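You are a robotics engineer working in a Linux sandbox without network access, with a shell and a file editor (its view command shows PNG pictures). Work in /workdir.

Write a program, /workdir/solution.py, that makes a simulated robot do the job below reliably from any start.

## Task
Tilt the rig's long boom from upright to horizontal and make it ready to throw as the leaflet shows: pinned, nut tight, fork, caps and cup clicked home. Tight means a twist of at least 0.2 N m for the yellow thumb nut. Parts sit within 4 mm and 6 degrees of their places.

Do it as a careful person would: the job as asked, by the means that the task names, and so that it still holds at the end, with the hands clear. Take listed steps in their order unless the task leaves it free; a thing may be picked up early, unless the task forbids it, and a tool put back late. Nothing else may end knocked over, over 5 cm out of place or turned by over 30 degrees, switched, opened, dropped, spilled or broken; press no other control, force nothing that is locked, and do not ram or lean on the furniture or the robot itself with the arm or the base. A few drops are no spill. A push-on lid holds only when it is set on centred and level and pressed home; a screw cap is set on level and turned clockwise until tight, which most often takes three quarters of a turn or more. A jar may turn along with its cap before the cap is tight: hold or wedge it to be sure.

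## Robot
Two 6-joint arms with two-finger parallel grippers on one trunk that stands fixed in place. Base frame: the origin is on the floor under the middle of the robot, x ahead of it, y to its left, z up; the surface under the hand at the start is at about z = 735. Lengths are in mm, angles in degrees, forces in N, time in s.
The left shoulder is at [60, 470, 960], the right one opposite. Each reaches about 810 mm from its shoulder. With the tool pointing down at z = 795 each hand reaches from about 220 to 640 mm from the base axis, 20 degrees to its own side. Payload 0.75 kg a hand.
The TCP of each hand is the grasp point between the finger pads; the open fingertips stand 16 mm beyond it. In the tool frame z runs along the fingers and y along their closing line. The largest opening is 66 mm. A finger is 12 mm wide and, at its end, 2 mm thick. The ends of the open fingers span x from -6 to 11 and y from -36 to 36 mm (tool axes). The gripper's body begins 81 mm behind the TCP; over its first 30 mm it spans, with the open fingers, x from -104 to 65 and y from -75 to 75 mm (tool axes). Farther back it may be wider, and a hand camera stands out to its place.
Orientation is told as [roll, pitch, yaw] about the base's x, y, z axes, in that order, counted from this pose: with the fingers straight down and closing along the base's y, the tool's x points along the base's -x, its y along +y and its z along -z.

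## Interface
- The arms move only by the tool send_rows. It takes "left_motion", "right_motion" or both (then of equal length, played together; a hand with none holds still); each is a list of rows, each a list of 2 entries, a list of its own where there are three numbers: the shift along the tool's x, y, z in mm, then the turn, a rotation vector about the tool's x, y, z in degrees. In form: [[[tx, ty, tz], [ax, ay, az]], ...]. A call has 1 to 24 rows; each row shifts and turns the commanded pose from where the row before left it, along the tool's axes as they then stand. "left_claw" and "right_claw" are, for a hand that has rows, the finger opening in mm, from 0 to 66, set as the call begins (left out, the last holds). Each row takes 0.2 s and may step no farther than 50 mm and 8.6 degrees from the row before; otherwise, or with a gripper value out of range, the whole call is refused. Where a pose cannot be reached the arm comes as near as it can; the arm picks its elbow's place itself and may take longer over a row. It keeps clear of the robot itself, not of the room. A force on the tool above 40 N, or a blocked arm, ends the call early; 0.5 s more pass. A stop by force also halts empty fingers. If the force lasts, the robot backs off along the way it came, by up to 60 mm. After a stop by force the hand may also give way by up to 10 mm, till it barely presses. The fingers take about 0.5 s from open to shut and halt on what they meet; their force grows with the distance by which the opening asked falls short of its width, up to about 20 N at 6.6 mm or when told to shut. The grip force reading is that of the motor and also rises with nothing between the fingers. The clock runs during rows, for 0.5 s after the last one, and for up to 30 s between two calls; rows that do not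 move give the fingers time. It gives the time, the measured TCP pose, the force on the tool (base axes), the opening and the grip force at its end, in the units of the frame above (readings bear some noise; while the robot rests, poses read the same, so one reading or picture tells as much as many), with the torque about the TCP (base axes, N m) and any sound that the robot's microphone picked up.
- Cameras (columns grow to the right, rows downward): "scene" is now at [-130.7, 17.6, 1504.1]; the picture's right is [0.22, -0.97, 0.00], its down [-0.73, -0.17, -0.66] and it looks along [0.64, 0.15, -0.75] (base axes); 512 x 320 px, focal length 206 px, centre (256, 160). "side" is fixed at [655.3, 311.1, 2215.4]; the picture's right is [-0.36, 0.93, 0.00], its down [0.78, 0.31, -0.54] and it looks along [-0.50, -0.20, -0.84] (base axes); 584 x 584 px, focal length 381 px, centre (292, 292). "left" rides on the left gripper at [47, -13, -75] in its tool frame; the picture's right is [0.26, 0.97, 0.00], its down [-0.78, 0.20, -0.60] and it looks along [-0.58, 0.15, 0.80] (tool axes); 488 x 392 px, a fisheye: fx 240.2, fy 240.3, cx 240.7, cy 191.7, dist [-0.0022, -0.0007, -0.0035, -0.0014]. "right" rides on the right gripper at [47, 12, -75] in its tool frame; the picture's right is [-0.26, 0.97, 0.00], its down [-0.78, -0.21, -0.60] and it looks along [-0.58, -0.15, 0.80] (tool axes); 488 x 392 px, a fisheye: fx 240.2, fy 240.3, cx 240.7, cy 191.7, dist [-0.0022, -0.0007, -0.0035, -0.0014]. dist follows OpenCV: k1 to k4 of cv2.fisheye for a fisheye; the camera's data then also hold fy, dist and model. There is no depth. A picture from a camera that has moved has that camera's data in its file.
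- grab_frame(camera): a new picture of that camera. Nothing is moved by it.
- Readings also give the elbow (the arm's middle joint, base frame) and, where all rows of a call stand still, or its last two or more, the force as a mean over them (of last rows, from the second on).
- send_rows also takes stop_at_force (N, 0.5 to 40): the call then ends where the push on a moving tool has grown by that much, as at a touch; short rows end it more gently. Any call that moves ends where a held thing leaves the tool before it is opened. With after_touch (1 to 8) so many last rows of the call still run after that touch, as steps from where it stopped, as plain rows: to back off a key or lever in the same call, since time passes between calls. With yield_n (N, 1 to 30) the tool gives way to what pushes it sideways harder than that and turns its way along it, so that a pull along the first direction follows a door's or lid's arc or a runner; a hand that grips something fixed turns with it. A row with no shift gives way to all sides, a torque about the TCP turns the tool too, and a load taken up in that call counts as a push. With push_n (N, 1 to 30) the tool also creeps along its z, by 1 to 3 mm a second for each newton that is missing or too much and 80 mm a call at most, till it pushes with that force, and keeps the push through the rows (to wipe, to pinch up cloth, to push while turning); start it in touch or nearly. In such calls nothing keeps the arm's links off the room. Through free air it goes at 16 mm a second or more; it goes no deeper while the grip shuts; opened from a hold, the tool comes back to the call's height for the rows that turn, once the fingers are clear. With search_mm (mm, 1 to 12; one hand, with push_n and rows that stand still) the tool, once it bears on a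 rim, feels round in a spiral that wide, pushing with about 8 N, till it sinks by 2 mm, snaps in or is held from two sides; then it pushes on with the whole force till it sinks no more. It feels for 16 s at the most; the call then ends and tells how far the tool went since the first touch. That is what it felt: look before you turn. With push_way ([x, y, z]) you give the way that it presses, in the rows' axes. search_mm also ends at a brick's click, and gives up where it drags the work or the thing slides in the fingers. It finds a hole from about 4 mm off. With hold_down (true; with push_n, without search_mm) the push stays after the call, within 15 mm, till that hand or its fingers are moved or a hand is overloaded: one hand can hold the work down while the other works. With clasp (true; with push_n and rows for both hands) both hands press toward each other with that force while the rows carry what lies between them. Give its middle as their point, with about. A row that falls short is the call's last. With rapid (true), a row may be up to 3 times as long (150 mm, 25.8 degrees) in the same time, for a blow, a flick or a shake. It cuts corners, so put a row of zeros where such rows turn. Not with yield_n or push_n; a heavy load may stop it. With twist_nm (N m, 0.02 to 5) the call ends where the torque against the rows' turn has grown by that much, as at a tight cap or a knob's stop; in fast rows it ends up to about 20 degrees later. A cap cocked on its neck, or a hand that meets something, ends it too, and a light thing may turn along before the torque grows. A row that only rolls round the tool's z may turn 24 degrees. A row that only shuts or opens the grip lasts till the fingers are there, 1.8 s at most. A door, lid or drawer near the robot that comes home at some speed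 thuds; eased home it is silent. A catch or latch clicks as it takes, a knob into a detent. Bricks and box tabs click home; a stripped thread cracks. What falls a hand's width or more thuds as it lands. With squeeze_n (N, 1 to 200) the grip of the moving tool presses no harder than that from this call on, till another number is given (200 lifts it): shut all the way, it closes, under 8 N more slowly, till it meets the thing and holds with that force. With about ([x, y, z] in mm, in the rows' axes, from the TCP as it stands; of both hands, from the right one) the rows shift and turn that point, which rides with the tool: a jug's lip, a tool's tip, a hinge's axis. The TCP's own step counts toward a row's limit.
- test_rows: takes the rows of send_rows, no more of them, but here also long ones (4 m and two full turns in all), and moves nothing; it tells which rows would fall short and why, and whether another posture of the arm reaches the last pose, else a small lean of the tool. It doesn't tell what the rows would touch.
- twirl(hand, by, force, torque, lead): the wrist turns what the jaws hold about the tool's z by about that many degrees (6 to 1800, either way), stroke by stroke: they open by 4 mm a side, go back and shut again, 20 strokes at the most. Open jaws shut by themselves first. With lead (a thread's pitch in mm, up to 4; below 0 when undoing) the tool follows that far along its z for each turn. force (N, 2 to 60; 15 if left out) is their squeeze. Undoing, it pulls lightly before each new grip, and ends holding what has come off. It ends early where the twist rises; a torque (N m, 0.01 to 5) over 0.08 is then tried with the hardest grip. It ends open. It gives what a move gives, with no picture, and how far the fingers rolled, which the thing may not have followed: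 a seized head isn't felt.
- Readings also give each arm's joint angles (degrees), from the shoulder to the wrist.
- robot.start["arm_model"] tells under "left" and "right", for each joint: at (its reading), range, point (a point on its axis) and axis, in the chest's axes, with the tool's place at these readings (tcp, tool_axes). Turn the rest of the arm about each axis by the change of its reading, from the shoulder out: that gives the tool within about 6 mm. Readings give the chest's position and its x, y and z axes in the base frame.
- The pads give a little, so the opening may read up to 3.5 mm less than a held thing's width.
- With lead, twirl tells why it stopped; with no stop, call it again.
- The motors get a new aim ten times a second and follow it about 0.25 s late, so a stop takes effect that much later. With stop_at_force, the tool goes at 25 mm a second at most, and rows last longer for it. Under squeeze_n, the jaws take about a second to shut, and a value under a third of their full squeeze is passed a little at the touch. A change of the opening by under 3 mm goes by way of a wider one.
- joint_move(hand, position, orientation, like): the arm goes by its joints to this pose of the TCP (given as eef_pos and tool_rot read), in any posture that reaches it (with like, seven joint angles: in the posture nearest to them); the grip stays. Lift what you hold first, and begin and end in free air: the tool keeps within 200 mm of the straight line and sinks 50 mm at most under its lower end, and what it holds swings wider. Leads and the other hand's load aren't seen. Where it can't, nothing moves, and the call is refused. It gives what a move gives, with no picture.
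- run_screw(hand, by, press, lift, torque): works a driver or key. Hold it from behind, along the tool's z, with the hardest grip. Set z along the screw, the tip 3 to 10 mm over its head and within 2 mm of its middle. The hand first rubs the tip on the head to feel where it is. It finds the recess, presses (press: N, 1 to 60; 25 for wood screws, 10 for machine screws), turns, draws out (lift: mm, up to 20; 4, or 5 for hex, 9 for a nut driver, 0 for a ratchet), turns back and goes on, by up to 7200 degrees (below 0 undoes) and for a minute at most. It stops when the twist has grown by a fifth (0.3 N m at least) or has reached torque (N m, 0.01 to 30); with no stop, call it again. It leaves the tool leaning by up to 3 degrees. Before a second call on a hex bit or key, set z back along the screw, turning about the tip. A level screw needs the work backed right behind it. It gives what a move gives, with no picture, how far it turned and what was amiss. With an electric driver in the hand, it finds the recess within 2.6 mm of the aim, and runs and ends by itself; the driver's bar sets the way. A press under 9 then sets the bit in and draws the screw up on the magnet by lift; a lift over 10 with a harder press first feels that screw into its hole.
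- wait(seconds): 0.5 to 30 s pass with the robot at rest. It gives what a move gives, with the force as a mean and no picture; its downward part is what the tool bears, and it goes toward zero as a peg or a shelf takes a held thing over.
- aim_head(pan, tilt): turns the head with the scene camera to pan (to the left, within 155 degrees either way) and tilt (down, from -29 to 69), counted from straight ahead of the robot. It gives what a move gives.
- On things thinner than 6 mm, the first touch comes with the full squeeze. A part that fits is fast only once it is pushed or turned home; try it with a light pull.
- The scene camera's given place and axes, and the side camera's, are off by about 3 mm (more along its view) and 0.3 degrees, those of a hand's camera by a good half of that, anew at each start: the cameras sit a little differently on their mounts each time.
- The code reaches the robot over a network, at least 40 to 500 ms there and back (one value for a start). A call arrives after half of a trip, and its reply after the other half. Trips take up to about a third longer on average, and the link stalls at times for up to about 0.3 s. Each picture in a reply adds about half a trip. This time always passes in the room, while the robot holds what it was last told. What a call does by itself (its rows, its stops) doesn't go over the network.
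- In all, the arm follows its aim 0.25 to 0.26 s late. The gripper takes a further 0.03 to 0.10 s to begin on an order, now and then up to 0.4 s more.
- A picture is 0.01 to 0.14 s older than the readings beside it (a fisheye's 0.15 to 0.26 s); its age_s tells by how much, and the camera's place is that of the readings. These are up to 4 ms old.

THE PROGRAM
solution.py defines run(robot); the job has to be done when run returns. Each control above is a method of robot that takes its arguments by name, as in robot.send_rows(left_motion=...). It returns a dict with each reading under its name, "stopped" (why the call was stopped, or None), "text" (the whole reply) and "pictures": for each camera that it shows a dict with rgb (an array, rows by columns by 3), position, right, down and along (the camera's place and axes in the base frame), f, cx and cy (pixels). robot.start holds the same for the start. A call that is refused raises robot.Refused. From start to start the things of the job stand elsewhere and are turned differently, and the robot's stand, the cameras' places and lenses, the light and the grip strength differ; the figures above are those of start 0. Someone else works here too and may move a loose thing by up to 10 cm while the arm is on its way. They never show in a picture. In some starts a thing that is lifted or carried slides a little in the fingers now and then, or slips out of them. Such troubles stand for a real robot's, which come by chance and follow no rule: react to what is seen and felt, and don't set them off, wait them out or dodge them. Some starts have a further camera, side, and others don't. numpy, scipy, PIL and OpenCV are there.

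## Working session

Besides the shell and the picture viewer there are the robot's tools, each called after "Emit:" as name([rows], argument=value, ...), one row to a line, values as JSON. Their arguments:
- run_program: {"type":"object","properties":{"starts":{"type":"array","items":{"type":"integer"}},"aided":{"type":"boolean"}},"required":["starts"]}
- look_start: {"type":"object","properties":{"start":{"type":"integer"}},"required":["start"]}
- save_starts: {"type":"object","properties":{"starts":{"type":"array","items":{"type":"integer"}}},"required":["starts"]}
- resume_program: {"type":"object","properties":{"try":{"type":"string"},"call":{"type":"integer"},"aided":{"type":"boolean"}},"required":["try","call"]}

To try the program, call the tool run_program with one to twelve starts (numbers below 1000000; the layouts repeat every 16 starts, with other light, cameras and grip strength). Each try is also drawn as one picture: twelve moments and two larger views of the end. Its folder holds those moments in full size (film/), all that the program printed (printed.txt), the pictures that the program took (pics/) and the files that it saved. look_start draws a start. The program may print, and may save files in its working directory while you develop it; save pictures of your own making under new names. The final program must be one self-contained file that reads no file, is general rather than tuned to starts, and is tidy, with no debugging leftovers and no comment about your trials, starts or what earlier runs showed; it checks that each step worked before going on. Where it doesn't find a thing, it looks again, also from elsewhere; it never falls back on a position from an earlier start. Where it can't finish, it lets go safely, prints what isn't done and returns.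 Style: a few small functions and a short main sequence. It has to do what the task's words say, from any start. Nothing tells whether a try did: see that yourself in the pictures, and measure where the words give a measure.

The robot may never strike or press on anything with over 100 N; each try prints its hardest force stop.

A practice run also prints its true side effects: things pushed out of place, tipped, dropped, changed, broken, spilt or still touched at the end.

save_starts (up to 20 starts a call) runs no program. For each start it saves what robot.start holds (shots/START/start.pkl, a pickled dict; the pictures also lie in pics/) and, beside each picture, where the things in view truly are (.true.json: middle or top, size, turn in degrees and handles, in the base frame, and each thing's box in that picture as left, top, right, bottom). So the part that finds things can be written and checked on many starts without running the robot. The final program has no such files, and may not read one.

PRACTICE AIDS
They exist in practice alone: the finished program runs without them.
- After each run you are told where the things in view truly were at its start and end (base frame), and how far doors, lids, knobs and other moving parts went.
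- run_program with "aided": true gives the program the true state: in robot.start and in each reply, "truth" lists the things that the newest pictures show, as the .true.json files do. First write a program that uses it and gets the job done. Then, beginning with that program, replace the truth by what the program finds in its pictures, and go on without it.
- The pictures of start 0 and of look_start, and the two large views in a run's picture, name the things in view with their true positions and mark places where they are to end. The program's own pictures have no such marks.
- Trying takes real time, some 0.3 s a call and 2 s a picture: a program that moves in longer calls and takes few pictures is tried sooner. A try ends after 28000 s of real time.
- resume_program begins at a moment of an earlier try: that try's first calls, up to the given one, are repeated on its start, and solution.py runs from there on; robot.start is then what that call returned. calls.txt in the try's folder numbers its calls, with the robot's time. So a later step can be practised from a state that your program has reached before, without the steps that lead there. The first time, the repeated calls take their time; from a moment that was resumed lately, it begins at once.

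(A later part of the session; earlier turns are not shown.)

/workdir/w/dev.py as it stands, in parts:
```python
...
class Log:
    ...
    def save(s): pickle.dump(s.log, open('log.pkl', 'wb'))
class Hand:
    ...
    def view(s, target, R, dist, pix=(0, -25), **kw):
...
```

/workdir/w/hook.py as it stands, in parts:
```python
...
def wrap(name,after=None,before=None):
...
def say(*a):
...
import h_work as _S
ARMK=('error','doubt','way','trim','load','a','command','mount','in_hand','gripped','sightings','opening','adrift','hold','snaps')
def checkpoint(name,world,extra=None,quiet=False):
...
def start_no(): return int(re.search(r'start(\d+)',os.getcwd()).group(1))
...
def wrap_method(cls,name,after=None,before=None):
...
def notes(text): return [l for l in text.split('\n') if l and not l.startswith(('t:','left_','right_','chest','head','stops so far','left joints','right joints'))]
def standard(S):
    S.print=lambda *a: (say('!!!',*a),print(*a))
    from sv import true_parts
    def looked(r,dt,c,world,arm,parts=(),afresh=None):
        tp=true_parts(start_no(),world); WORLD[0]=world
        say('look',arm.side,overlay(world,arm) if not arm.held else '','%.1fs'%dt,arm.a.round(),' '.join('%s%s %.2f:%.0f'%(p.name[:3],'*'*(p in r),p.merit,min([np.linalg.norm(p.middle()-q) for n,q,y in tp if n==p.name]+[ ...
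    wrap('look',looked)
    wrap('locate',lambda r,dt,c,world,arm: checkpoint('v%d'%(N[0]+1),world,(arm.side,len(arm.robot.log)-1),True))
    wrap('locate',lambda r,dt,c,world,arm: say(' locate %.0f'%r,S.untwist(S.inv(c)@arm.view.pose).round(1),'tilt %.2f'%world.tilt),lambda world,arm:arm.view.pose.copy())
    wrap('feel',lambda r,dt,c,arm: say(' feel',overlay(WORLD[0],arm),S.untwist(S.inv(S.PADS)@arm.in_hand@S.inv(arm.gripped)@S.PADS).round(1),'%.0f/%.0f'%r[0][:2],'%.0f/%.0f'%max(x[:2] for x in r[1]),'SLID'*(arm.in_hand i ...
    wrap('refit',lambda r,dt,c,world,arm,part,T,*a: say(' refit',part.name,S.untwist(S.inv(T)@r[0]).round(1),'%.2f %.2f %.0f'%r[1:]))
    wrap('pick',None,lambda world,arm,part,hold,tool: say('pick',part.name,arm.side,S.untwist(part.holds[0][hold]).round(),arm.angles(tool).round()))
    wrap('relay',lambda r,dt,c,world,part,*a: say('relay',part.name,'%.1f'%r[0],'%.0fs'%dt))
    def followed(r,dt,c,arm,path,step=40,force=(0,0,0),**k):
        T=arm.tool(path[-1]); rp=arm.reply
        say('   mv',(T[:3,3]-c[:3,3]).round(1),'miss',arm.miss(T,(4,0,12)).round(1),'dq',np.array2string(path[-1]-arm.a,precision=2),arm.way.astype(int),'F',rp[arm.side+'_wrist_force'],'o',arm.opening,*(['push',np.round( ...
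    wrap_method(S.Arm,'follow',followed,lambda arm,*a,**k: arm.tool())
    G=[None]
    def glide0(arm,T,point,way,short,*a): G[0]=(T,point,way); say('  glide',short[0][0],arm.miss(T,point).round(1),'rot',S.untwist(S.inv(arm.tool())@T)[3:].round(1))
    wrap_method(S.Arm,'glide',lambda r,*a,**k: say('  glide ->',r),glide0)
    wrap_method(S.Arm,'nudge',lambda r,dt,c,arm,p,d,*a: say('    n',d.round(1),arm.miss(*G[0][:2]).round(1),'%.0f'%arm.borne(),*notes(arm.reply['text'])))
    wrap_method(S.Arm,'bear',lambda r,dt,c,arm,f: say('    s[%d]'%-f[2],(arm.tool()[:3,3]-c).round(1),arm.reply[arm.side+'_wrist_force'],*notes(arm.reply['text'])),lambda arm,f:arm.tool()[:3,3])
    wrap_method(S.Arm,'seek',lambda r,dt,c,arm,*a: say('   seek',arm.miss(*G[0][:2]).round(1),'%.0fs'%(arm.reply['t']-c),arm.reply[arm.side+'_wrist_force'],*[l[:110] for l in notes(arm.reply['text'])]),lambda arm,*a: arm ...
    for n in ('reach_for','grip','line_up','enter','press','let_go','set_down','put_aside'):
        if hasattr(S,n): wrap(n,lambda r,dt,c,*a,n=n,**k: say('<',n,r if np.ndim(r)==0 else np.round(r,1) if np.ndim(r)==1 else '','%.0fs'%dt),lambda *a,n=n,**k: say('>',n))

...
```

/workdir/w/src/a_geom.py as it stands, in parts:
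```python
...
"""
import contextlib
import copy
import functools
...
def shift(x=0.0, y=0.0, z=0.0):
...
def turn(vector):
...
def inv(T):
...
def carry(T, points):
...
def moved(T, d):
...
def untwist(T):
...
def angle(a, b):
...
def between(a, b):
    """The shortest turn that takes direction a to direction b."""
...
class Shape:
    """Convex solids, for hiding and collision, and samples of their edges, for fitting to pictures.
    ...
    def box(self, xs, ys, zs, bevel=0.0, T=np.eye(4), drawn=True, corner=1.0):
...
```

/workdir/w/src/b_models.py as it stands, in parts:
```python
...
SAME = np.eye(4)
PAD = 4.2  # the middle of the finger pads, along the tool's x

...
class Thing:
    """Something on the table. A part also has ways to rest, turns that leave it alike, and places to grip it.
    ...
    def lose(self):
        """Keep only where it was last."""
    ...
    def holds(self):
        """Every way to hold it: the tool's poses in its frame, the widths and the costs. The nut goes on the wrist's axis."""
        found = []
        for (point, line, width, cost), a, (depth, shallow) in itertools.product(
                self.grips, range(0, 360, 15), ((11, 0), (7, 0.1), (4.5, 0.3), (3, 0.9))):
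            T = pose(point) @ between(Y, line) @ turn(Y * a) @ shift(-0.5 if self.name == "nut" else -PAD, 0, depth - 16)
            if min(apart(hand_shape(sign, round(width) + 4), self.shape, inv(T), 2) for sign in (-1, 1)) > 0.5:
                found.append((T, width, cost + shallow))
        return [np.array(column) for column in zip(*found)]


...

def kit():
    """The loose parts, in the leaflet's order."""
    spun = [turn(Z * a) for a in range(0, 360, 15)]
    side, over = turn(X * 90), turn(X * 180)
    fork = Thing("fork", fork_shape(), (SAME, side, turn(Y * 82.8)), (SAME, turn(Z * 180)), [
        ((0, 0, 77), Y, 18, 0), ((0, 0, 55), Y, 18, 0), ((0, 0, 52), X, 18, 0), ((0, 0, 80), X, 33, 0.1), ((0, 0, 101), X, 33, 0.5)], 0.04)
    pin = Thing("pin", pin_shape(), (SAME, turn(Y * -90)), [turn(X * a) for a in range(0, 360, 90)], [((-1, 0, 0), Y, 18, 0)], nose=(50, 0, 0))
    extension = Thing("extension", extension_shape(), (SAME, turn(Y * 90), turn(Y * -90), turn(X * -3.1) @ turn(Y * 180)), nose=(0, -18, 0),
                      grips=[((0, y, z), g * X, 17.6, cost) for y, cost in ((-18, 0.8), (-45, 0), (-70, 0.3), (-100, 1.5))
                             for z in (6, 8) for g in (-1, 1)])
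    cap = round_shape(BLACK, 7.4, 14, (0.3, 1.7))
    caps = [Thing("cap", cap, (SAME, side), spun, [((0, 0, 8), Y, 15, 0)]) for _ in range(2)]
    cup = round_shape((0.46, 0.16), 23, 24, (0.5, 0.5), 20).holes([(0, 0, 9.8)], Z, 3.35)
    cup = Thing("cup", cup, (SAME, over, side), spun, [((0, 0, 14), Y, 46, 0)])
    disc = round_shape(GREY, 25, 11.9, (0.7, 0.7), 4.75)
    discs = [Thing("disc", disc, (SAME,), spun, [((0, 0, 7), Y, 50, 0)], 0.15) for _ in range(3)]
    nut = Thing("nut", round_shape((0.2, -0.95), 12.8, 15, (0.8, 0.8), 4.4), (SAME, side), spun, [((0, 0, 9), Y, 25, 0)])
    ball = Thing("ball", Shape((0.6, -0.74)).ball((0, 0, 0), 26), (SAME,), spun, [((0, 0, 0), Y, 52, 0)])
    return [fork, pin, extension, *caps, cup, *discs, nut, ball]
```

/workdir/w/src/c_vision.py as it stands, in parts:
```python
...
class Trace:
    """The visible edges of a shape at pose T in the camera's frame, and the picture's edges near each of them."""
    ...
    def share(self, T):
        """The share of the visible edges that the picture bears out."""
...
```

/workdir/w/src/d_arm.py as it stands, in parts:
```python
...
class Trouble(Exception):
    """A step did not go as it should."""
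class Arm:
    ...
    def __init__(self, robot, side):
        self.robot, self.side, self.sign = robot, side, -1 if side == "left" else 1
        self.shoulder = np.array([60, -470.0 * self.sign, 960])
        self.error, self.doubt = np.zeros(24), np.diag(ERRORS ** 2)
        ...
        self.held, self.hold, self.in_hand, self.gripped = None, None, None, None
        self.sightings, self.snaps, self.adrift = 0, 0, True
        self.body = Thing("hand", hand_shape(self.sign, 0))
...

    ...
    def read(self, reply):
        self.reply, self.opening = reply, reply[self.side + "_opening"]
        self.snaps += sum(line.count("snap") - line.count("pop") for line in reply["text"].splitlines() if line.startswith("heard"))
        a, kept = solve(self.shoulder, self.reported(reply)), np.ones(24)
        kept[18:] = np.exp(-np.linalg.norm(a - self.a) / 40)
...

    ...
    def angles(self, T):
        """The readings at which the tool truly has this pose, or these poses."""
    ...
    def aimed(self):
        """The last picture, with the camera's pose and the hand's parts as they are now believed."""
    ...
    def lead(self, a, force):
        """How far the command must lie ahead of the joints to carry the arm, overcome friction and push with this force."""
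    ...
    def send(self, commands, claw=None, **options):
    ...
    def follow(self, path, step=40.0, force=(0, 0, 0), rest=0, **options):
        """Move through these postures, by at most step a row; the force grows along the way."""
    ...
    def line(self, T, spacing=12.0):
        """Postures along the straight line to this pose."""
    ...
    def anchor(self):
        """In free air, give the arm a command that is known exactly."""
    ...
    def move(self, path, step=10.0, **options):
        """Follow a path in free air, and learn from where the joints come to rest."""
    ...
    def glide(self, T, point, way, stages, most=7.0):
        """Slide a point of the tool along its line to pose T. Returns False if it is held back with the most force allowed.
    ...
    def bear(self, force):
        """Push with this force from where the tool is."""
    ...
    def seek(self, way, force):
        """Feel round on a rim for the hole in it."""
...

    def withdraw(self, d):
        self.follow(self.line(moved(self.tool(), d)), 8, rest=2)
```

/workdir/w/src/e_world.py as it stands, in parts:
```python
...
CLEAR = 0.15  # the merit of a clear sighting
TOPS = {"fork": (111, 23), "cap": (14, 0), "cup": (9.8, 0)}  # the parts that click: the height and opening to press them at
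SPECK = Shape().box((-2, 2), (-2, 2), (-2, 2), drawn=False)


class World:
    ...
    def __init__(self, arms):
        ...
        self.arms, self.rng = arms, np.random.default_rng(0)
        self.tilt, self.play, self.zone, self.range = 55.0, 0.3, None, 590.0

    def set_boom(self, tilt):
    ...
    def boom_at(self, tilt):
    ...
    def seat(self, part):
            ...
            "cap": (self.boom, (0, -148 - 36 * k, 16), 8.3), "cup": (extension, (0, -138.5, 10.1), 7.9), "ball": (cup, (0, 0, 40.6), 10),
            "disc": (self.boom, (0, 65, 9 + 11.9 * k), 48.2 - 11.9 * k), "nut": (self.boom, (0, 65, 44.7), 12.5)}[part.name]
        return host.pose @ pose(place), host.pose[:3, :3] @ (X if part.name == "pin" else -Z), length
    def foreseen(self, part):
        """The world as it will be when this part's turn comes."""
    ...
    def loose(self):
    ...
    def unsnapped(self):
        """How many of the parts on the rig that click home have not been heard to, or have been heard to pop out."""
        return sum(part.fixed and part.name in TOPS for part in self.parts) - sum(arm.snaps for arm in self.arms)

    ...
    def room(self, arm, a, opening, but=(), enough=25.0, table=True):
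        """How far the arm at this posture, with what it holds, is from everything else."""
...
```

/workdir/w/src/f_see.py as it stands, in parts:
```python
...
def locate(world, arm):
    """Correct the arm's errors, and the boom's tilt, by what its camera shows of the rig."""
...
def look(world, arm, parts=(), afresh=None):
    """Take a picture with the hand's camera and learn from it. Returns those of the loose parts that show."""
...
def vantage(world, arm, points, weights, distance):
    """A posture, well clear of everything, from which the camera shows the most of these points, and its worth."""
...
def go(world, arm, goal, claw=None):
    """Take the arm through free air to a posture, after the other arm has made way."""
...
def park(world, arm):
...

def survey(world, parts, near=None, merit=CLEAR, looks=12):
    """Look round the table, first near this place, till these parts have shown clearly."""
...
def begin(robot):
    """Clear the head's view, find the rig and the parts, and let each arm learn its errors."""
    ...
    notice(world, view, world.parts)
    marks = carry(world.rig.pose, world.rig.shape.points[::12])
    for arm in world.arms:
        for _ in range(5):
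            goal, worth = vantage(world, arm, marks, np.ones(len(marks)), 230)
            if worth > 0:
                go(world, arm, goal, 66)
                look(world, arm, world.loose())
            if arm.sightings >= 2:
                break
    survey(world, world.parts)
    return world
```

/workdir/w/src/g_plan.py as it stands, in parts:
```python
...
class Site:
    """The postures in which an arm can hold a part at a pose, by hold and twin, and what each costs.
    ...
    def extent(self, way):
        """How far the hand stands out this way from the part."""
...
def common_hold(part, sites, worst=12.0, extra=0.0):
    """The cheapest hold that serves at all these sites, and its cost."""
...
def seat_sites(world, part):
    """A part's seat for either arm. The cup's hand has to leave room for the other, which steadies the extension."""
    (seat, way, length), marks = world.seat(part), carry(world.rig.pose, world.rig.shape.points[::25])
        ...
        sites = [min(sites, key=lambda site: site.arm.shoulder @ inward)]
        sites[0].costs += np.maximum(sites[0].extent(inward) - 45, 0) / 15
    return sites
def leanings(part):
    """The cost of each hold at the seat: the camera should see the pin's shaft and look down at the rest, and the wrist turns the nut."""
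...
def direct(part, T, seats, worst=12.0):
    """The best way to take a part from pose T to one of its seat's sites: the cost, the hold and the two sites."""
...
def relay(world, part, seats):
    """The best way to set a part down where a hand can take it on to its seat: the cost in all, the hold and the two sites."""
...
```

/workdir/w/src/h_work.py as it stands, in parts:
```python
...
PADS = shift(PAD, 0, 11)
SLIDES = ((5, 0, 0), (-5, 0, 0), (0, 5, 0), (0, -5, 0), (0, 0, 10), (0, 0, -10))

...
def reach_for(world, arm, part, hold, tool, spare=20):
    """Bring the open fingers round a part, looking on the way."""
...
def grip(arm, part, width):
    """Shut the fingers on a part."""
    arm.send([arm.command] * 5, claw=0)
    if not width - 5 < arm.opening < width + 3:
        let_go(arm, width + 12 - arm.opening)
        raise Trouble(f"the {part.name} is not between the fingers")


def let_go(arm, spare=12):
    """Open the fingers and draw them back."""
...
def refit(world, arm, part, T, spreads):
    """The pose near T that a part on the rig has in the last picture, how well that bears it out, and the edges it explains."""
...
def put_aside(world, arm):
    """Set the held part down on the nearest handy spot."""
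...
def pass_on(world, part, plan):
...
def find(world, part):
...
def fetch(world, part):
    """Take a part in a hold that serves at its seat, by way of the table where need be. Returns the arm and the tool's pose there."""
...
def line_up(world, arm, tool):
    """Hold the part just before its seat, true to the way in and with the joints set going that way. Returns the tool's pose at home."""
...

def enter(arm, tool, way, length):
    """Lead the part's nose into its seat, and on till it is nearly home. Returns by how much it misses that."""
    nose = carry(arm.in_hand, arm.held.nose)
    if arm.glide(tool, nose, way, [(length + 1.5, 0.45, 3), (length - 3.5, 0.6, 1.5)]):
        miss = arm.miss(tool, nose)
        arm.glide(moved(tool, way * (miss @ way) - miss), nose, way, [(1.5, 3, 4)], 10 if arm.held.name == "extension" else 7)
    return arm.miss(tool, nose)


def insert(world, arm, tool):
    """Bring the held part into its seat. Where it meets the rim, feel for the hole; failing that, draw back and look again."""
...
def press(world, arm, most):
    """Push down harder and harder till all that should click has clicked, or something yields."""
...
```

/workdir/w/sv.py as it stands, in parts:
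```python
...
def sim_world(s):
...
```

```bash
cd /workdir/w/src; cp -r ../src /tmp/src_022; python - <<'E'
import re
def sub(f,a,b):
    s=open(f).read(); assert s.count(a)==1,(f,a,s.count(a)); open(f,'w').write(s.replace(a,b))
sub('a_geom.py','import contextlib\n','import collections\nimport contextlib\n')
sub('d_arm.py','self.sightings, self.snaps, self.adrift = 0, 0, True','self.sightings, self.snaps, self.pops, self.adrift = 0, 0, 0, True')
sub('d_arm.py','''        self.snaps += sum(line.count("snap") - line.count("pop") for line in reply["text"].splitlines() if line.startswith("heard"))
''','''        heard = " ".join(line for line in reply["text"].splitlines() if line.startswith("heard"))
        self.snaps, self.pops = self.snaps + heard.count("snap"), self.pops + heard.count("pop")
''')
sub('d_arm.py','''    def withdraw(self, d):
        self.follow(self.line(moved(self.tool(), d)), 8, rest=2)
''','''    def withdraw(self, d):
        self.follow(self.line(moved(self.tool(), d)), 8, rest=2)

    def rolled(self, to):
        """The present posture with the last joint at this angle."""
        return np.r_[self.a[:5], to]

    def wring(self):
        """Wind the wrist on a little. Returns the twist, in N m, with which the held thing resists."""
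        aim = self.a + self.lead(self.a, 0 * Z)
        self.send([aim + [0, 0, 0, 0, 0, by] for by in (1, 2, 3, 3)])
        return -np.dot(self.reply[self.side + "_wrist_torque"], self.tool()[:3, 2])

    def lost_hold(self):
        return self.opening < self.held.holds[1][self.hold] - 5
''')
sub('b_models.py','''def kit():''','''def joint():
    """The boom's end with the extension and the inner cap on it, as something to clamp from below and above."""
    return Thing("joint", SPECK, twins=[turn(Y * a) for a in (0, -10, 10)], grips=[((-3, 0, 0), g * Z, 36, 0) for g in (-1, 1)])


def kit():''')
sub('b_models.py','''PAD = 4.2''','''SPECK = Shape().box((-2, 2), (-2, 2), (-2, 2), drawn=False)
PAD = 4.2''')
sub('b_models.py','shift(-0.5 if self.name','shift(-1 if self.name')
sub('e_world.py','''TOPS = {"fork": (111, 23), "cap": (14, 0), "cup": (9.8, 0)}  # the parts that click: the height and opening to press them at
SPECK = Shape().box((-2, 2), (-2, 2), (-2, 2), drawn=False)
''','''CLICKING = ("fork", "cap", "cup")
THREAD = 6.5  # how far the nut screws down
''')
sub('e_world.py','self.tilt, self.play, self.zone, self.range = 55.0, 0.3, None, 590.0','self.tilt, self.play, self.zone, self.range, self.tight = 55.0, 0.3, None, 590.0, False')
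sub('e_world.py','"nut": (self.boom, (0, 65, 44.7), 12.5)}','"nut": (self.boom, (0, 65, 44.7 + THREAD), 12.5 - THREAD)}')
sub('e_world.py','part.name in TOPS for part in self.parts) - sum(arm.snaps for arm in self.arms)','part.name in CLICKING for part in self.parts) - sum(arm.snaps - arm.pops for arm in self.arms)')
sub('g_plan.py','''    """A part's seat for either arm. The cup's hand has to leave room for the other, which steadies the extension."""''','''    """A part's seat for either arm. The cup's hand has to leave room for the other, which clamps the extension."""''')
sub('g_plan.py','sites[0].extent(inward) - 45, 0) / 15','sites[0].extent(inward) - 80, 0) / 15')
sub('f_see.py','''def survey(world''','''def inspect(world, points, arms):
    """Look at these points from the best place that one of these arms reaches. Returns that arm."""
    goal, worth, arm = max([(*vantage(world, arm, points, np.ones(len(points)), 230), arm) for arm in arms], key=lambda one: one[1])
    if worth > 0:
        go(world, arm, goal, 66)
    look(world, arm, world.loose())
    return arm


def survey(world''')
sub('f_see.py','''    marks = carry(world.rig.pose, world.rig.shape.points[::12])
    for arm in world.arms:
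        for _ in range(5):
            goal, worth = vantage(world, arm, marks, np.ones(len(marks)), 230)
            if worth > 0:
                go(world, arm, goal, 66)
                look(world, arm, world.loose())
            if arm.sightings >= 2:
                break
''','''    for arm, _ in itertools.product(world.arms, range(5)):
        if arm.sightings < 2:
            inspect(world, carry(world.rig.pose, world.rig.shape.points[::12]), [arm])
''')
s=open('h_work.py').read()
a=s.index('def insert(world'); 
s=s[:a]+'''def press(arm, way, forces):
    """Push harder and harder till something clicks or yields."""
    start, snaps = arm.tool(), arm.snaps
    for force in forces:
        if arm.snaps == snaps and np.linalg.norm(arm.miss(start, PADS[:3, 3])) < 6:
            arm.bear(way * force)


def lead_in(world, arm, tool):
    """Lead the lined-up part into its seat, feeling for the hole where it meets the rim, and press it home."""
    part, snaps, (_, way, length) = arm.held, arm.snaps, world.seat(arm.held)
    nose = carry(arm.in_hand, part.nose)
    if part.name == "ball":
        arm.glide(tool, nose, way, [(2.5, 1, 2)], 4)
        return
    enter(arm, tool, nose, way, length)
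    if part.name == "nut" or (arm.miss(tool, nose) @ way > 4.5 and arm.snaps == snaps):
        arm.seek(way, 3)
    if arm.miss(tool, nose) @ way < 4.5 and arm.snaps == snaps:
        press(arm, way, PRESSES if part.name in CLICKING else [3])


def insert(world, arm, tool):
    """Bring the held part home in its seat; where it does not go in, draw back and look again. Returns whether it clicked."""
    part, snaps, (_, way, length) = arm.held, arm.snaps, world.seat(arm.held)
    for _ in range(4):
        with contextlib.suppress(Trouble):
            tool = line_up(world, arm, tool)
            lead_in(world, arm, tool)
        miss = arm.miss(tool, carry(arm.in_hand, part.nose))
        home = miss @ way < 4.5 and np.linalg.norm(np.cross(miss, way)) < 5 and part.name not in CLICKING
        if home or arm.snaps > snaps or arm.lost_hold():
            return arm.snaps > snaps
        arm.withdraw(-way * (length + 16 - miss @ way))
        arm.anchor()
    raise Trouble(f"the {part.name} does not go in")


@contextlib.contextmanager
def holding(world, part, arms):
    """For a while, one of these arms has something on the rig between its fingers."""
    sites = [Site(world, arm, part, part.pose, 0 * Z, 16) for arm in arms]
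    hold, _, site = min(((*common_hold(part, [site], 20, leanings(part)), site) for site in sites), key=lambda plan: plan[1])
    if hold is None:
        raise Trouble(f"the {part.name} on the rig is out of reach")
    reach_for(world, site.arm, part, hold, site.tool(hold), 16)
    grip(site.arm, part, part.holds[1][hold])
    try:
        yield site.arm
    finally:
        let_go(site.arm, 16)


@contextlib.contextmanager
def staying(arm):
    """For a while, this arm stays where it is, and the other keeps clear of it."""
    arm.body.pose = arm.tool()
    try:
        yield
    finally:
        arm.body.pose = None


@contextlib.contextmanager
def clamped(world, arm):
    """For a while, the other arm clamps the inner cap to the boom: a push at the extension's far end would prise it off."""
    helper, clamp = world.arms[arm.sign < 0], joint()
    clamp.pose = world.boom.pose @ shift(0, -148, 12)
    arm.body.pose = arm.tool()
    try:
        with holding(world, clamp, [helper]):
            arm.body.pose = None
            helper.bear(0 * Z)
            with staying(helper):
                yield
    finally:
        with staying(arm):
            park(world, helper)


def steadied(world, arm, part):
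    return clamped(world, arm) if part.name == "cup" else contextlib.nullcontext()


def check(world, arm, part, least):
    """Look whether a part sits at its seat."""
    look(world, arm)
    _, quality, shown, _ = refit(world, arm, part, part.pose, (0.7, 0.7, 1, 2, 1, 1))
    if quality < least and shown > 0.3:
        part.lose()
        raise Trouble(f"the {part.name} is not on the rig")


# ---------------------------------------------------------------- the leaflet's steps

def mount(world, part):
    """Fetch a part and fit it. Its click, or else a look, tells that it is home."""
    arm, tool = fetch(world, part)
    seat, way, length = world.seat(part)
    go(world, arm, arm.angles(moved(aim(arm, seat, tool), -way * (length + 20))))
    with steadied(world, arm, part):
        clicked, lost = insert(world, arm, tool), arm.lost_hold()
        arm.held, part.pose, part.fixed = None, world.seat(part)[0], True
        let_go(arm)
    if not clicked:
        check(world, arm, part, 0.7 if lost else 0.4)
    elif part.name == "cap":
        look(world, arm)
        extension = world.parts[2]
        extension.pose = refit(world, arm, extension, extension.pose, (0.7, 0.8, 0.1, 0.1, 0.1, 1.2))[0]


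def click_home(world):
    """Press the parts on the rig that should click, till none is missing."""
    for part in sorted(world.parts, key=lambda part: part.name != "cap"):
        if world.unsnapped() > 0 and part.fixed and part.name in CLICKING:
            with holding(world, part, [site.arm for site in seat_sites(world, part)]) as arm, steadied(world, arm, part):
                press(arm, -Z, PRESSES)


def gauge_boom(world):
    """Find by a look how far the boom is tilted."""
    arm = inspect(world, carry(world.rig.pose, world.rig.shape.points[::12] * [1, 1, 0] + 100 * Z), world.arms)
    back = inv(arm.view.pose)

    def explained(tilt):
        local = back @ world.boom_at(tilt)
        trace = Trace(arm.view, world.boom.shape, local, [(world.rig.shape, back @ world.rig.pose, 0)], 2)
        return (trace.share(local) - 0.3) * trace.weight.sum()

    world.set_boom(max(np.arange(-1.0, 80), key=explained))
    world.play = 1.5
    locate(world, arm)
    world.play = 0.3


def lower_boom(world):
    boom, plans = world.boom, []
    for arm in world.arms:
        sites = [Site(world, arm, boom, world.boom_at(tilt), 0 * Z) for tilt in np.linspace(world.tilt, 0, 4)]
        plans.append((*common_hold(boom, sites, 30), arm))
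    hold, _, arm = min(plans, key=lambda plan: plan[1])
    if hold is None:
        raise Trouble("the boom is out of reach")
    reach_for(world, arm, boom, hold, boom.pose @ boom.holds[0][hold])
    grip(arm, boom, boom.holds[1][hold])
    held, tilts = inv(boom.pose) @ arm.tool(), np.linspace(world.tilt, 0, 21)
    with contextlib.suppress(Trouble):
        for stretch in np.split(tilts[1:], 4):
            arm.follow([arm.angles(world.boom_at(tilt) @ held) for tilt in stretch], 10)
        arm.follow([arm.angles(world.boom_at(0) @ held)], 4, -3 * Z, rest=2)
    world.set_boom(min(tilts, key=lambda tilt: np.linalg.norm(arm.miss(world.boom_at(tilt) @ held, PADS[:3, 3]))))
    let_go(arm, 18)
    gauge_boom(world)


def tighten(world):
    """Turn the nut down its thread with the wrist, stroke by stroke, till it resists with more than the twist asked for."""
    nut, axis = world.parts[9], (1, 0, 11)
    seat, way, _ = world.seat(nut)
    nut.pose = moved(seat, way * THREAD)
    with holding(world, nut, world.arms) as arm:
        for _ in range(14):
            with contextlib.suppress(Trouble):
                arm.follow([arm.rolled(150)], 40, 2 * way, twist_nm=0.3)
            world.tight = arm.wring() > 0.24
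            if world.tight:
                return
            arm.send([arm.command] * 3, claw=42)
            tool = between(arm.tool()[:3, 2], way) @ arm.tool()
            tool = moved(tool, carry(nut.pose, 9.5 * Z) - carry(tool, axis))
            arm.move([arm.angles(moved(tool, -way * 12))])
            tool = tool @ turn(Z * (-150 - arm.a[5]))
            arm.move([arm.rolled(-150), arm.angles(moved(tool, -way * 6))], 40)
            arm.glide(tool, (0, 0, 11), way, [(0, 1.2, 3)])
            grip(arm, nut, 25)
    raise Trouble("the nut does not get tight")


def bring_forward(world, part):
    """Move a part to the front if the lowered boom would put it out of reach."""
    find(world, part)
    later = world.foreseen(part)
    seats = seat_sites(later, part)
    cost = direct(part, part.pose, seats)[0]
    if cost > 3:
        now = relay(world, part, seats)
        if now[0] + 1 < min(cost - 1, relay(later, part, seats)[0]):
            pass_on(world, part, now)


def unfinished(world):
    """What is still to do, in the leaflet's order: a name, the step and its arguments."""
    steps = [(not part.fixed, f"fit the {part.name}", mount, part) for part in world.parts]
    steps.insert(1, (world.tilt > 4, "lower the boom", lower_boom))
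    steps.insert(-1, (not world.tight, "tighten the nut", tighten))
    steps.insert(0, (world.unsnapped() > 0, "click every part home", click_home))
    return [tuple(step) for undone, *step in steps if undone]


def empty_hands(world):
    for arm in world.arms:
        if arm.held and arm.lost_hold():
            part = arm.held
            let_go(arm)
            part.lose()
        elif arm.held:
            put_aside(world, arm)


def attempt(world, step, *things):
    """Try a step, beginning with empty hands. Returns whether it went without a mishap."""
    try:
        empty_hands(world)
        step(world, *things)
    except Trouble as trouble:
        print(f"Mishap: {trouble}.")
        return False
    return True


def stand_back(world):
    for arm in world.arms:
        park(world, arm)


def run(robot):
    try:
        world = begin(robot)
    except Trouble as trouble:
        print(f"Nothing is done: {trouble}.")
        return
    for part in world.parts[1:]:
        any(attempt(world, bring_forward, part) for _ in range(3))
    tries = collections.Counter()
    while (steps := unfinished(world)) and tries[steps[0]] < 6:
        tries[steps[0]] += 1
        attempt(world, *steps[0][1:])
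    any(attempt(world, stand_back) for _ in range(3))
    print("Not done: " + ", ".join(name for name, *_ in steps) + "." if steps else "The boom is ready to throw.")
'''
s=s.replace('''def enter(arm, tool, way, length):
    """Lead the part's nose into its seat, and on till it is nearly home. Returns by how much it misses that."""
    nose = carry(arm.in_hand, arm.held.nose)
''','''def enter(arm, tool, nose, way, length):
    """Slide the part's nose into its seat, and on till it is nearly home or held back."""
''').replace('''10 if arm.held.name == "extension" else 7)
    return arm.miss(tool, nose)
''','''10 if arm.held.name == "extension" else 7)
''').replace('SLIDES = (','PRESSES = (4, 6, 8, 10, 12)\nSLIDES = (')
s=s.replace('''    if not width - 5 < arm.opening < width + 3:
        let_go(arm, width + 12 - arm.opening)
''','''    if not width - 5 < arm.opening < width + 3:
        if part.fixed and part.shape.colour and arm.opening < width:
            part.lose()
        let_go(arm, width + 12 - arm.opening)
''')
open('h_work.py','w').write(s)
E
cat c_vision.py
```

```text
from b_models import *


# ---------------------------------------------------------------- pictures

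class View:
    """A picture, its lens and the camera's pose in the base frame."""

    def __init__(self, picture):
        self.rgb = np.asarray(picture["rgb"], np.float32)
        self.smooth = cv2.GaussianBlur(self.rgb, (0, 0), 0.6)
        self.focal = np.array([picture["f"], picture.get("fy", picture["f"])], float)
        self.centre = np.array([picture["cx"], picture["cy"]], float) - 0.5
        self.dist = picture.get("dist")
        axes = Rotation.from_matrix(np.array([picture["right"], picture["down"], picture["along"]]).T)
        self.pose = pose(picture["position"], axes.as_matrix())
        self.fingers, self.tints = [], {}
        lit = cv2.morphologyEx((self.smooth.max(axis=2) > 5).astype(np.uint8), cv2.MORPH_CLOSE, np.ones((9, 9), np.uint8))
        self.usable = cv2.erode(lit, np.ones((9, 9), np.uint8), borderValue=0) > 0

    def bent(self, theta):
        return theta * (1 + sum(k * theta ** (2 * i + 2) for i, k in enumerate(self.dist)))

    def project(self, points):
        """Pixels of points given in the camera's frame."""
        if self.dist is None:
            return points[..., :2] / np.maximum(points[..., 2:], 1e-3) * self.focal + self.centre
        r = np.maximum(np.hypot(points[..., 0], points[..., 1]), 1e-9)
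        scale = self.bent(np.minimum(np.arctan2(r, points[..., 2]), 1.6)) / r
        return points[..., :2] * scale[..., None] * self.focal + self.centre

    def pixels(self, points):
        return self.project(carry(inv(self.pose), points))

    def rays(self, pixels):
        """Directions in the base frame."""
        flat = (np.asarray(pixels, float) - self.centre) / self.focal
        r = np.maximum(np.linalg.norm(flat, axis=-1, keepdims=True), 1e-9)
        theta = np.arctan(r) if self.dist is None else r
        for _ in range(0 if self.dist is None else 4):
            theta = theta + r - self.bent(np.minimum(theta, 1.4)) - np.maximum(theta - 1.4, 0)
        return np.concatenate([flat / r * np.sin(theta), np.cos(theta)], axis=-1) @ self.pose[:3, :3].T

    def on_level(self, pixels, height):
        rays = self.rays(pixels)
        return self.pose[:3, 3] + rays * (height - self.pose[2, 3]) / np.minimum(rays[..., 2:], -1e-3)

    def inside(self, pixels):
        col, row = np.round(pixels).astype(int).T
        rows, cols = self.usable.shape
        return (col >= 0) & (col < cols) & (row >= 0) & (row < rows) & self.usable[np.clip(row, 0, rows - 1), np.clip(col, 0, cols - 1)]

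    def open_to(self, points, blockers=()):
        """Which points, in the camera's frame, show in the picture; blockers are shapes with poses in that frame."""
        seen = self.inside(self.project(points)) & (points[:, 2] > 1)
        for shape, T, grow in list(blockers) + self.fingers:
            if seen.any():
                back = inv(T)
                seen[seen] = ~shape.hides(back[:3, 3], carry(back, points[seen]), grow)
        return seen

    def hues(self):
        """Each pixel's colour and lightness, balanced on the table's wood."""
        grid = np.mgrid[4:self.rgb.shape[1]:6, 4:self.rgb.shape[0]:6].reshape(2, -1).T
        ground, (red, green, blue) = self.on_level(grid, TABLE), self.smooth[grid[:, 1], grid[:, 0]].T
        wood = (ground[:, 0] > 220) & (ground[:, 0] < 750) & (np.abs(ground[:, 1] + 100) < 600) & (green > 45)
        wood &= (red > 1.2 * blue) & (red < 2.6 * blue) & (red > green) & (red < 1.5 * green)
        white = np.median(np.c_[red, green, blue][wood], axis=0) if wood.sum() > 20 else np.array([190, 155, 112])
        level = np.log(self.smooth * (np.array([200, 165, 120]) / white).astype(np.float32) + 12)
        return level[..., ::2] - level[..., 1:2], level.mean(axis=2) - 5.136

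    def tint(self, colour):
        """How much each pixel has this colour rather than the table's, from 0 to 1."""
        if colour not in self.tints:
            hue, light = self.hues
            way = np.subtract(colour, WOOD, dtype=np.float32)
            span = np.linalg.norm(way)
            off = hue - np.float32(WOOD)
            along, across = off @ way / span ** 2, off @ (way[::-1] * np.float32([1, -1])) / span
            if colour == BLACK:
                tint = np.clip((-0.5 - light) / 0.5, 0, 1) * np.exp(-(across / 0.18) ** 4)
            elif colour in (GREY, WHITE):
                tint = np.interp(along, (0.15, 0.75, 1.45, 1.85), (0, 1, 1, 0)) * np.exp(-(across / 0.09) ** 4)
                tint *= np.interp(light, (-1.6, -1.2, 0.22, 0.36) if colour == GREY else (-0.75, -0.1, 2, 3), (0, 1, 1, 0))
            else:
                tint = np.clip(1.4 * along - 0.1, 0, 1) * np.exp(-(across / (0.08 + 0.25 * span * np.maximum(along, 0))) ** 4)
            self.tints[colour] = tint.astype(np.float32)
        return self.tints[colour]

    def odd(self):
        """How unlike the table's wood each pixel is, from 0 to 1."""
        hue, light = self.hues
        off = hue - np.float32(WOOD)
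        return np.clip(np.maximum(np.linalg.norm(off, axis=2) / 0.12 - 0.6, -light / 0.2 - 3), 0, 1)

    def free(self):
        """The pixels that the hand leaves free."""
        free = self.usable.copy()
        for shape, T, _ in self.fingers:
            free &= ~self.outline(shape, self.pose @ T, 2)
        return free

    def outline(self, shape, T, grow=0):
        """The pixels that a shape at pose T in the base frame covers."""
        mask = np.zeros(self.usable.shape, np.uint8)
        for cloud in shape.clouds:
            points = carry(inv(self.pose) @ T, cloud)
            pixels = self.project(points[points[:, 2] > 0.1 * np.abs(points[:, :2]).max(axis=1)])
            if len(pixels) > 2:
                cv2.fillConvexPoly(mask, cv2.convexHull(np.round(pixels * 8).astype(np.int32)), 1, shift=3)
        return cv2.dilate(mask, np.ones((2 * grow + 1,) * 2, np.uint8)) > 0


def sample(image, pixels):
    pixels = np.asarray(pixels, np.float32)
    return cv2.remap(image, pixels[..., 0], pixels[..., 1], cv2.INTER_LINEAR, borderMode=cv2.BORDER_REPLICATE)


class Trace:
    """The visible edges of a shape at pose T in the camera's frame, and the picture's edges near each of them."""

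    def __init__(self, view, shape, T, blockers=(), reach=4.0):
        self.view, self.colour, eye = view, shape.colour, inv(T)[:3, 3]
        rows = shape.facing(eye)
        rows = rows[rows[:, 10] >= 0]
        rows = rows[~shape.hides(eye, rows[:, :3] + 0.5 * unit(eye - rows[:, :3]), 0.25, rows[:, 11].astype(int))]
        seen = view.open_to(carry(T, rows[:, :3]), blockers)
        rows, self.shown = rows[seen], seen.sum() / max(len(seen), 1)
        self.points, self.kind = rows[:, :3], rows[:, 10]
        self.pixels = view.project(carry(T, self.points))
        along = (view.project(carry(T, self.points + 0.1 * rows[:, 3:6])) - self.pixels) * 10
        out = view.project(carry(T, self.points + 0.1 * rows[:, 6:9])) - self.pixels
        self.normal = unit(np.c_[along[:, 1], -along[:, 0]])
        self.normal *= np.where(np.sum(self.normal * out, 1) < 0, -1, 1)[:, None]
        sharp = np.clip(2.4 * view.focal[0] / np.linalg.norm(self.points - eye, axis=1) - 0.7, 0.01, 1)
        self.weight = np.minimum(np.linalg.norm(along, axis=1) * rows[:, 9] / 4, 1) * np.choose(self.kind.astype(int), [0.3, 1, sharp])
        if len(rows) and reach:
            self.search(reach)

    def profile(self, reach):
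        """The strength of the picture's edges across each sample, every half pixel."""
        steps = np.arange(-reach - 1, reach + 1.01, 0.5)
        line = self.pixels[:, None] + self.normal[:, None] * steps[:, None]
        side = self.normal[:, None, ::-1] * [0.6, -0.6]
        colours = (sample(self.view.smooth, line + side) + sample(self.view.smooth, line - side)) / 2
        change = colours[:, 2:] - colours[:, :-2]
        size = np.where((self.kind == 2)[:, None], np.maximum(change.mean(axis=2), 0), np.sqrt(np.mean(change ** 2, axis=2)))
        return size / (colours.mean(axis=(1, 2))[:, None] + 25)

    def search(self, reach):
        size = self.profile(reach)
        left, mid, right = size[:, :-2], size[:, 1:-1], size[:, 2:]
        peak = np.where((mid > left) & (mid >= right), mid, 0)
        place = np.arange(-reach, reach + 0.01, 0.5) + 0.25 * np.clip((right - left) / np.maximum(2 * mid - left - right, 1e-6), -1, 1)
        if self.colour is not None:
            within = sample(self.view.tint(self.colour), self.pixels[:, None] + self.normal[:, None] * (place[..., None] - 2))
            peak = peak * np.where((self.kind == 1)[:, None], np.clip(2 * within, 0.1, 1), 1)
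        best = np.argsort(-peak, axis=1)[:, :3]
        self.places = np.take_along_axis(place, best, 1)
        peak = np.take_along_axis(peak, best, 1)
        self.strength = peak ** 2 / (peak ** 2 + 0.035 ** 2) * np.sqrt(peak / np.maximum(peak[:, :1], 1e-6))

    def misfit(self, T, width):
        """Each sample's distance from its edge in pixels, its weight, and its slope by a twist of the shape."""
        at = carry(T, self.points)
        pixels = self.view.project(at)
        off = np.sum((pixels - self.pixels) * self.normal, 1)[:, None] - self.places
        trust = self.strength / (1 + (off / width) ** 2) ** 2
        pick = np.arange(len(off)), trust.argmax(axis=1)
        push = np.stack([np.sum((self.view.project(at + 0.05 * axis) - pixels) * self.normal, 1) for axis in T[:3, :3].T], 1) * 20
        return off[pick], trust[pick] * self.weight, np.c_[push, np.cross(self.points, push) * RAD]

    def share(self, T):
        """The share of the visible edges that the picture bears out."""
        return self.misfit(T, 1.5)[1].sum() / self.weight.sum() if len(self.points) else 0.0


PIXEL_NOISE = 0.7


def fit(terms, prior, start=None, reaches=(6, 3, 2)):
    """Fit parameters x to pictures. A term is (view, shape, x -> pose in the camera's frame, x -> blockers).

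    prior holds the spread of each parameter about zero, or is an information matrix.
    Returns x, the information that the pictures gave, the share of edges borne out, and their amount.
    """
    prior = np.diag(1 / np.square(prior, dtype=float)) if np.ndim(prior) == 1 else prior
    x = np.zeros(len(prior)) if start is None else np.array(start, float)
    for reach in reaches:
        traces = [(Trace(view, shape, place(x), blockers(x), reach), place) for view, shape, place, blockers in terms]
        traces = [(trace, place) for trace, place in traces if len(trace.points)]
        chains = [slope(lambda v, back=inv(place(x)): small_twist(back @ place(v)), x) for _, place in traces]
        for width in np.geomspace(reach, max(reach / 3, 1.0), 4):
            told, pull = np.zeros_like(prior), -prior @ x
            for (trace, place), chain in zip(traces, chains):
                off, weight, rate = trace.misfit(place(x), width)
                rate = rate @ chain
                told += rate.T @ (rate * weight[:, None]) / PIXEL_NOISE ** 2
                pull -= rate.T @ (off * weight) / PIXEL_NOISE ** 2
            x = x + np.linalg.solve(told + prior, pull)
    amount = sum(trace.weight.sum() for trace, _ in traces)
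    return x, told, sum(trace.share(place(x)) * trace.weight.sum() for trace, place in traces) / max(amount, 1e-6), amount


def small_twist(T):
    return np.r_[T[:3, 3], np.array([T[2, 1] - T[1, 2], T[0, 2] - T[2, 0], T[1, 0] - T[0, 1]]) / (2 * RAD)]


def edge_maps(view, blur):
    """How strong the picture's edges are across each of eight directions."""
    dx, dy = (cv2.Sobel(view.smooth, cv2.CV_32F, *order) / 8 for order in ((1, 0), (0, 1)))
    level = cv2.GaussianBlur(view.smooth.mean(axis=2), (0, 0), 3) + 25
    maps = []
    for a in np.arange(8) * np.pi / 8:
        across, along = (np.mean((dx * np.cos(b) + dy * np.sin(b)) ** 2, axis=2) / level ** 2 for b in (a, a + np.pi / 2))
        size = np.maximum(across - along, 0) / (across + along + 0.04 ** 2) * view.usable
        size = cv2.GaussianBlur(size.astype(np.float32), (0, 0), blur)
        maps.append(size - 0.7 * cv2.GaussianBlur(size, (0, 0), 6))
    return np.array(maps)


def few(traces, places, count):
    """Some evenly spread edge samples, in the camera's frame, and which of the eight directions each faces."""
    points = np.vstack([carry(T, trace.points) for trace, T in zip(traces, places)])
    normal, weight = np.vstack([t.normal for t in traces]), np.concatenate([t.weight for t in traces])
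    keep = np.searchsorted(np.cumsum(weight), np.linspace(0, weight.sum(), count + 2)[1:-1])
    return points[keep].astype(np.float32), np.round(np.arctan2(normal[keep, 1], normal[keep, 0]) * 8 / np.pi).astype(int) % 8


def agreement(view, maps, points, way):
    """How well each set of points lies on the picture's edges."""
    pixels = view.project(points)
    col, row = (np.clip(np.round(pixels[..., k]), 0, maps.shape[2 - k] - 1).astype(int) for k in (0, 1))
    return maps[way, row, col].mean(axis=1)


def peaks(scores, places, count):
    """The best few of the scores whose places lie more than 1 apart."""
    scores, found = np.array(scores), []
    for _ in range(count):
        found.append(scores.argmax())
        scores[np.linalg.norm(places - places[found[-1]], axis=1) < 1] = -np.inf
    return found


def swings(view, traces, places, limit, count=4):
    """Turns of the camera, best first, that lay the traced shapes on the picture's edges."""
    maps, (points, way) = edge_maps(view, 1.2), few(traces, places, 400)
    flat, roll = np.arange(-limit, limit + 0.01, 0.45), np.arange(-limit, limit + 0.01, 1.5)
    grid = np.array([v for v in itertools.product(flat, flat, roll) if np.linalg.norm(v) <= 1.1 * limit])
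    turns = grid @ between(Z, points.mean(axis=0))[:3, :3].T
    scores = [agreement(view, maps, points @ Rotation.from_rotvec(some, degrees=True).as_matrix().astype(np.float32), way)
              for some in np.array_split(turns, 1 + len(turns) // 1000)]
    return turns[peaks(np.concatenate(scores), grid * [1, 1, 0.3], count)]


def on_table(T, x):
    """A pose after a slide and a turn on the table."""
    return moved(pose(T[:3, 3], turn(Z * x[2])[:3, :3] @ T[:3, :3]), (x[0], x[1], 0))


def sweep(view, shapes, spots, yaws, blockers=()):
    """The pose on the table at which these shapes, each at its own offset, best lie on the picture's edges."""
    maps, back, middle, scores = edge_maps(view, 1.3), inv(view.pose), spots.mean(axis=0), []
    offsets = ((spots - middle) @ view.pose[:3, :3]).astype(np.float32)
    for yaw in yaws:
        places = [back @ pose(middle) @ turn(Z * yaw) @ T for _, T in shapes]
        points, way = few([Trace(view, shape, T, reach=0) for (shape, _), T in zip(shapes, places)], places, 90)
        scores.append(agreement(view, maps, points + offsets[:, None], way))
    grid, fits = np.array([(*spot[:2], yaw) for yaw in yaws for spot in spots]), []
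    for k in peaks(np.concatenate(scores), grid / [25, 25, 12], 10):
        start = on_table(shift(z=TABLE), grid[k])
        terms = [(view, shape, lambda x, T=T: back @ on_table(start, x) @ T, lambda x: blockers) for shape, T in shapes]
        x, _, share, _ = fit(terms, (30, 30, 10), reaches=(4, 3, 2))
        fits.append((share, on_table(start, x)))
    return max(fits, key=lambda found: found[0])
```

```bash
cd /workdir/w/src; python - <<'E'
def sub(f,a,b):
    s=open(f).read(); assert s.count(a)==1,(f,a,s.count(a)); open(f,'w').write(s.replace(a,b))
sub('h_work.py','''        if part.fixed and part.shape.colour and arm.opening < width:
            part.lose()
''','')
sub('h_work.py','''    grip(site.arm, part, part.holds[1][hold])
    try:
        yield site.arm
''','''    try:
        grip(site.arm, part, part.holds[1][hold])
    except Trouble:
        if part in world.parts:
            check(world, site.arm, part, 0.5)
        raise
    try:
        yield site.arm
''')
sub('h_work.py','''            tool = between(arm.tool()[:3, 2], way) @ arm.tool()
            tool = moved(tool, carry(nut.pose, 9.5 * Z) - carry(tool, axis))
            arm.move([arm.angles(moved(tool, -way * 12))])
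            tool = tool @ turn(Z * (-150 - arm.a[5]))
            arm.move([arm.rolled(-150), arm.angles(moved(tool, -way * 6))], 40)
            arm.glide(tool, (0, 0, 11), way, [(0, 1.2, 3)])
''','''            tool = between(arm.tool()[:3, 2], way) @ arm.tool(arm.rolled(-150))
            tool = moved(tool, carry(nut.pose, 9.5 * Z) - carry(tool, axis))
            arm.move([arm.angles(moved(tool, -way * 16))], 40)
            arm.move([arm.angles(moved(tool, -way * 5))])
            arm.glide(tool, axis, way, [(0, 1.2, 3)])
''')
sub('../hook.py',"'hold','snaps')","'hold','snaps','pops')")
sub('../hook.py',"""    for n in ('reach_for','grip',""","""    def wrung(r,dt,c,arm):
        say('  wring %.2f'%r,'lag %.1f'%(arm.command-arm.a)[5],'j6 %.0f'%arm.a[5],'o',arm.opening,arm.reply[arm.side+'_wrist_force'],*notes(arm.reply['text']))
    wrap_method(S.Arm,'wring',wrung)
    def called(r,dt,c,arm,control,**k):
        if arm.reply['stopped']: say('  STOP',arm.side,control,arm.a.round(),arm.reply[arm.side+'_wrist_force'],arm.reply[arm.side+'_wrist_torque'],arm.reply['stopped'][:130])
    wrap_method(S.Arm,'call',called)
    def tried(r,dt,c,world,step,*things):
        if step is not S.bring_forward: checkpoint(step.__name__+''.join(str(world.parts.index(t)) for t in things),world,quiet=True)
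        say('== end',r,'t %.0f'%max(a.reply['t'] for a in world.arms),'call',len(world.arms[0].robot.log)-1,'tilt %.1f'%world.tilt); world.arms[0].robot.save()
    wrap('attempt',tried,lambda world,step,*things: say('#####',step.__name__,*[t.name for t in things]))
    init=S.Trouble.__init__
    def troubled(self,*a): say('  TROUBLE',*a); init(self,*a)
    S.Trouble.__init__=troubled
    for n in ('reach_for','grip',""")
E
cat > /workdir/solution.py <<'E'
import sys; sys.path[:0]=['/workdir/w','/workdir/w/src']
from hook import *
import h_work as S
standard(S)
CUP=start_no() in (0,3)
use=[0,2,3,4,5,10] if CUP else [0,1,6,7,8,9]
unf,bf,wring=S.unfinished,S.bring_forward,S.Arm.wring
def unfinished(world):
    ok=[world.parts[k] for k in use]; count[0]+=1
    return [s for s in unf(world) if (s[2] in ok if len(s)>2 else not (CUP and s[1] is S.tighten))]*(count[0]<14)
count=[0]
def bring_forward(world,part):
    if world.parts.index(part) in use: bf(world,part)
def wring2(arm):
    r=wring(arm)
    if r>0.15:
        for k in range(6):
            arm.send([arm.command+[0,0,0,0,0,2]]*2)
            say('   more %.2f'%-np.dot(arm.reply[arm.side+'_wrist_torque'],arm.tool()[:3,2]),'lag %.1f'%(arm.command-arm.a)[5],'j6 %.1f'%arm.a[5],arm.opening,*notes(arm.reply['text']))
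    return r
S.unfinished,S.bring_forward,S.Arm.wring=unfinished,bring_forward,wring2
def run(robot):
    robot=Log(robot)
    try: S.run(robot)
    finally: robot.save()
E
cd /workdir/w; python -m pyflakes src/h_work.py 2>&1 | grep -v 'may be undefined' | head; cat > /tmp/x.py <<'E'
from hook import *
import h_work as S
from sv import *
for s in (0,2,3,13):
    W=sim_world(s); ball=W.parts[10]; F=W.foreseen(ball); F.parts=F.parts+W.parts[len(F.parts):]
    for a in W.arms: a.aimed()
    nut=F.parts[9]; nut.pose=moved(F.seat(nut)[0],-Z*THREAD)
    for part,arms in ((nut,W.arms),):
        sites=[Site(F,arm,part,part.pose,0*Z,16) for arm in arms]
        hold,c,site=min(((*common_hold(part,[site],20,leanings(part)),site) for site in sites),key=lambda p:p[1])
        T=site.tool(hold); print(s,site.arm.side,c,untwist(part.holds[0][hold]).round(1),site.arm.angles(T))
        print(min(F.room(site.arm,np.r_[site.arm.angles(T)[:5],j],42,[nut]+F.parts[6:9]+[F.boom],60) for j in range(-150,151,15)))
    print([x[0] for x in S.unfinished(W)]) if s==0 else 0
E
python - < /tmp/x.py
```

```text
python3.13: No module named pyflakes
0 left 1.3450947586330222 [  1.    0.   20.5   0.  180.    0. ] [-36.4  46.2  48.6  -0.   85.2 128.6]
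35.20000000000027Traceback (most recent call last):
  File "<stdin>", line 13, in <module>
AttributeError: module 'f_see' has no attribute 'unfinished'
```

```bash
cd /workdir; sed -i 's/CUP=start_no() in (0,3)/CUP=start_no() in (0,8,13)/' solution.py; free -m | head -2
```

```text
               total        used        free      shared  buff/cache   available
Mem:            3987         296        3636          13         275        3690
```

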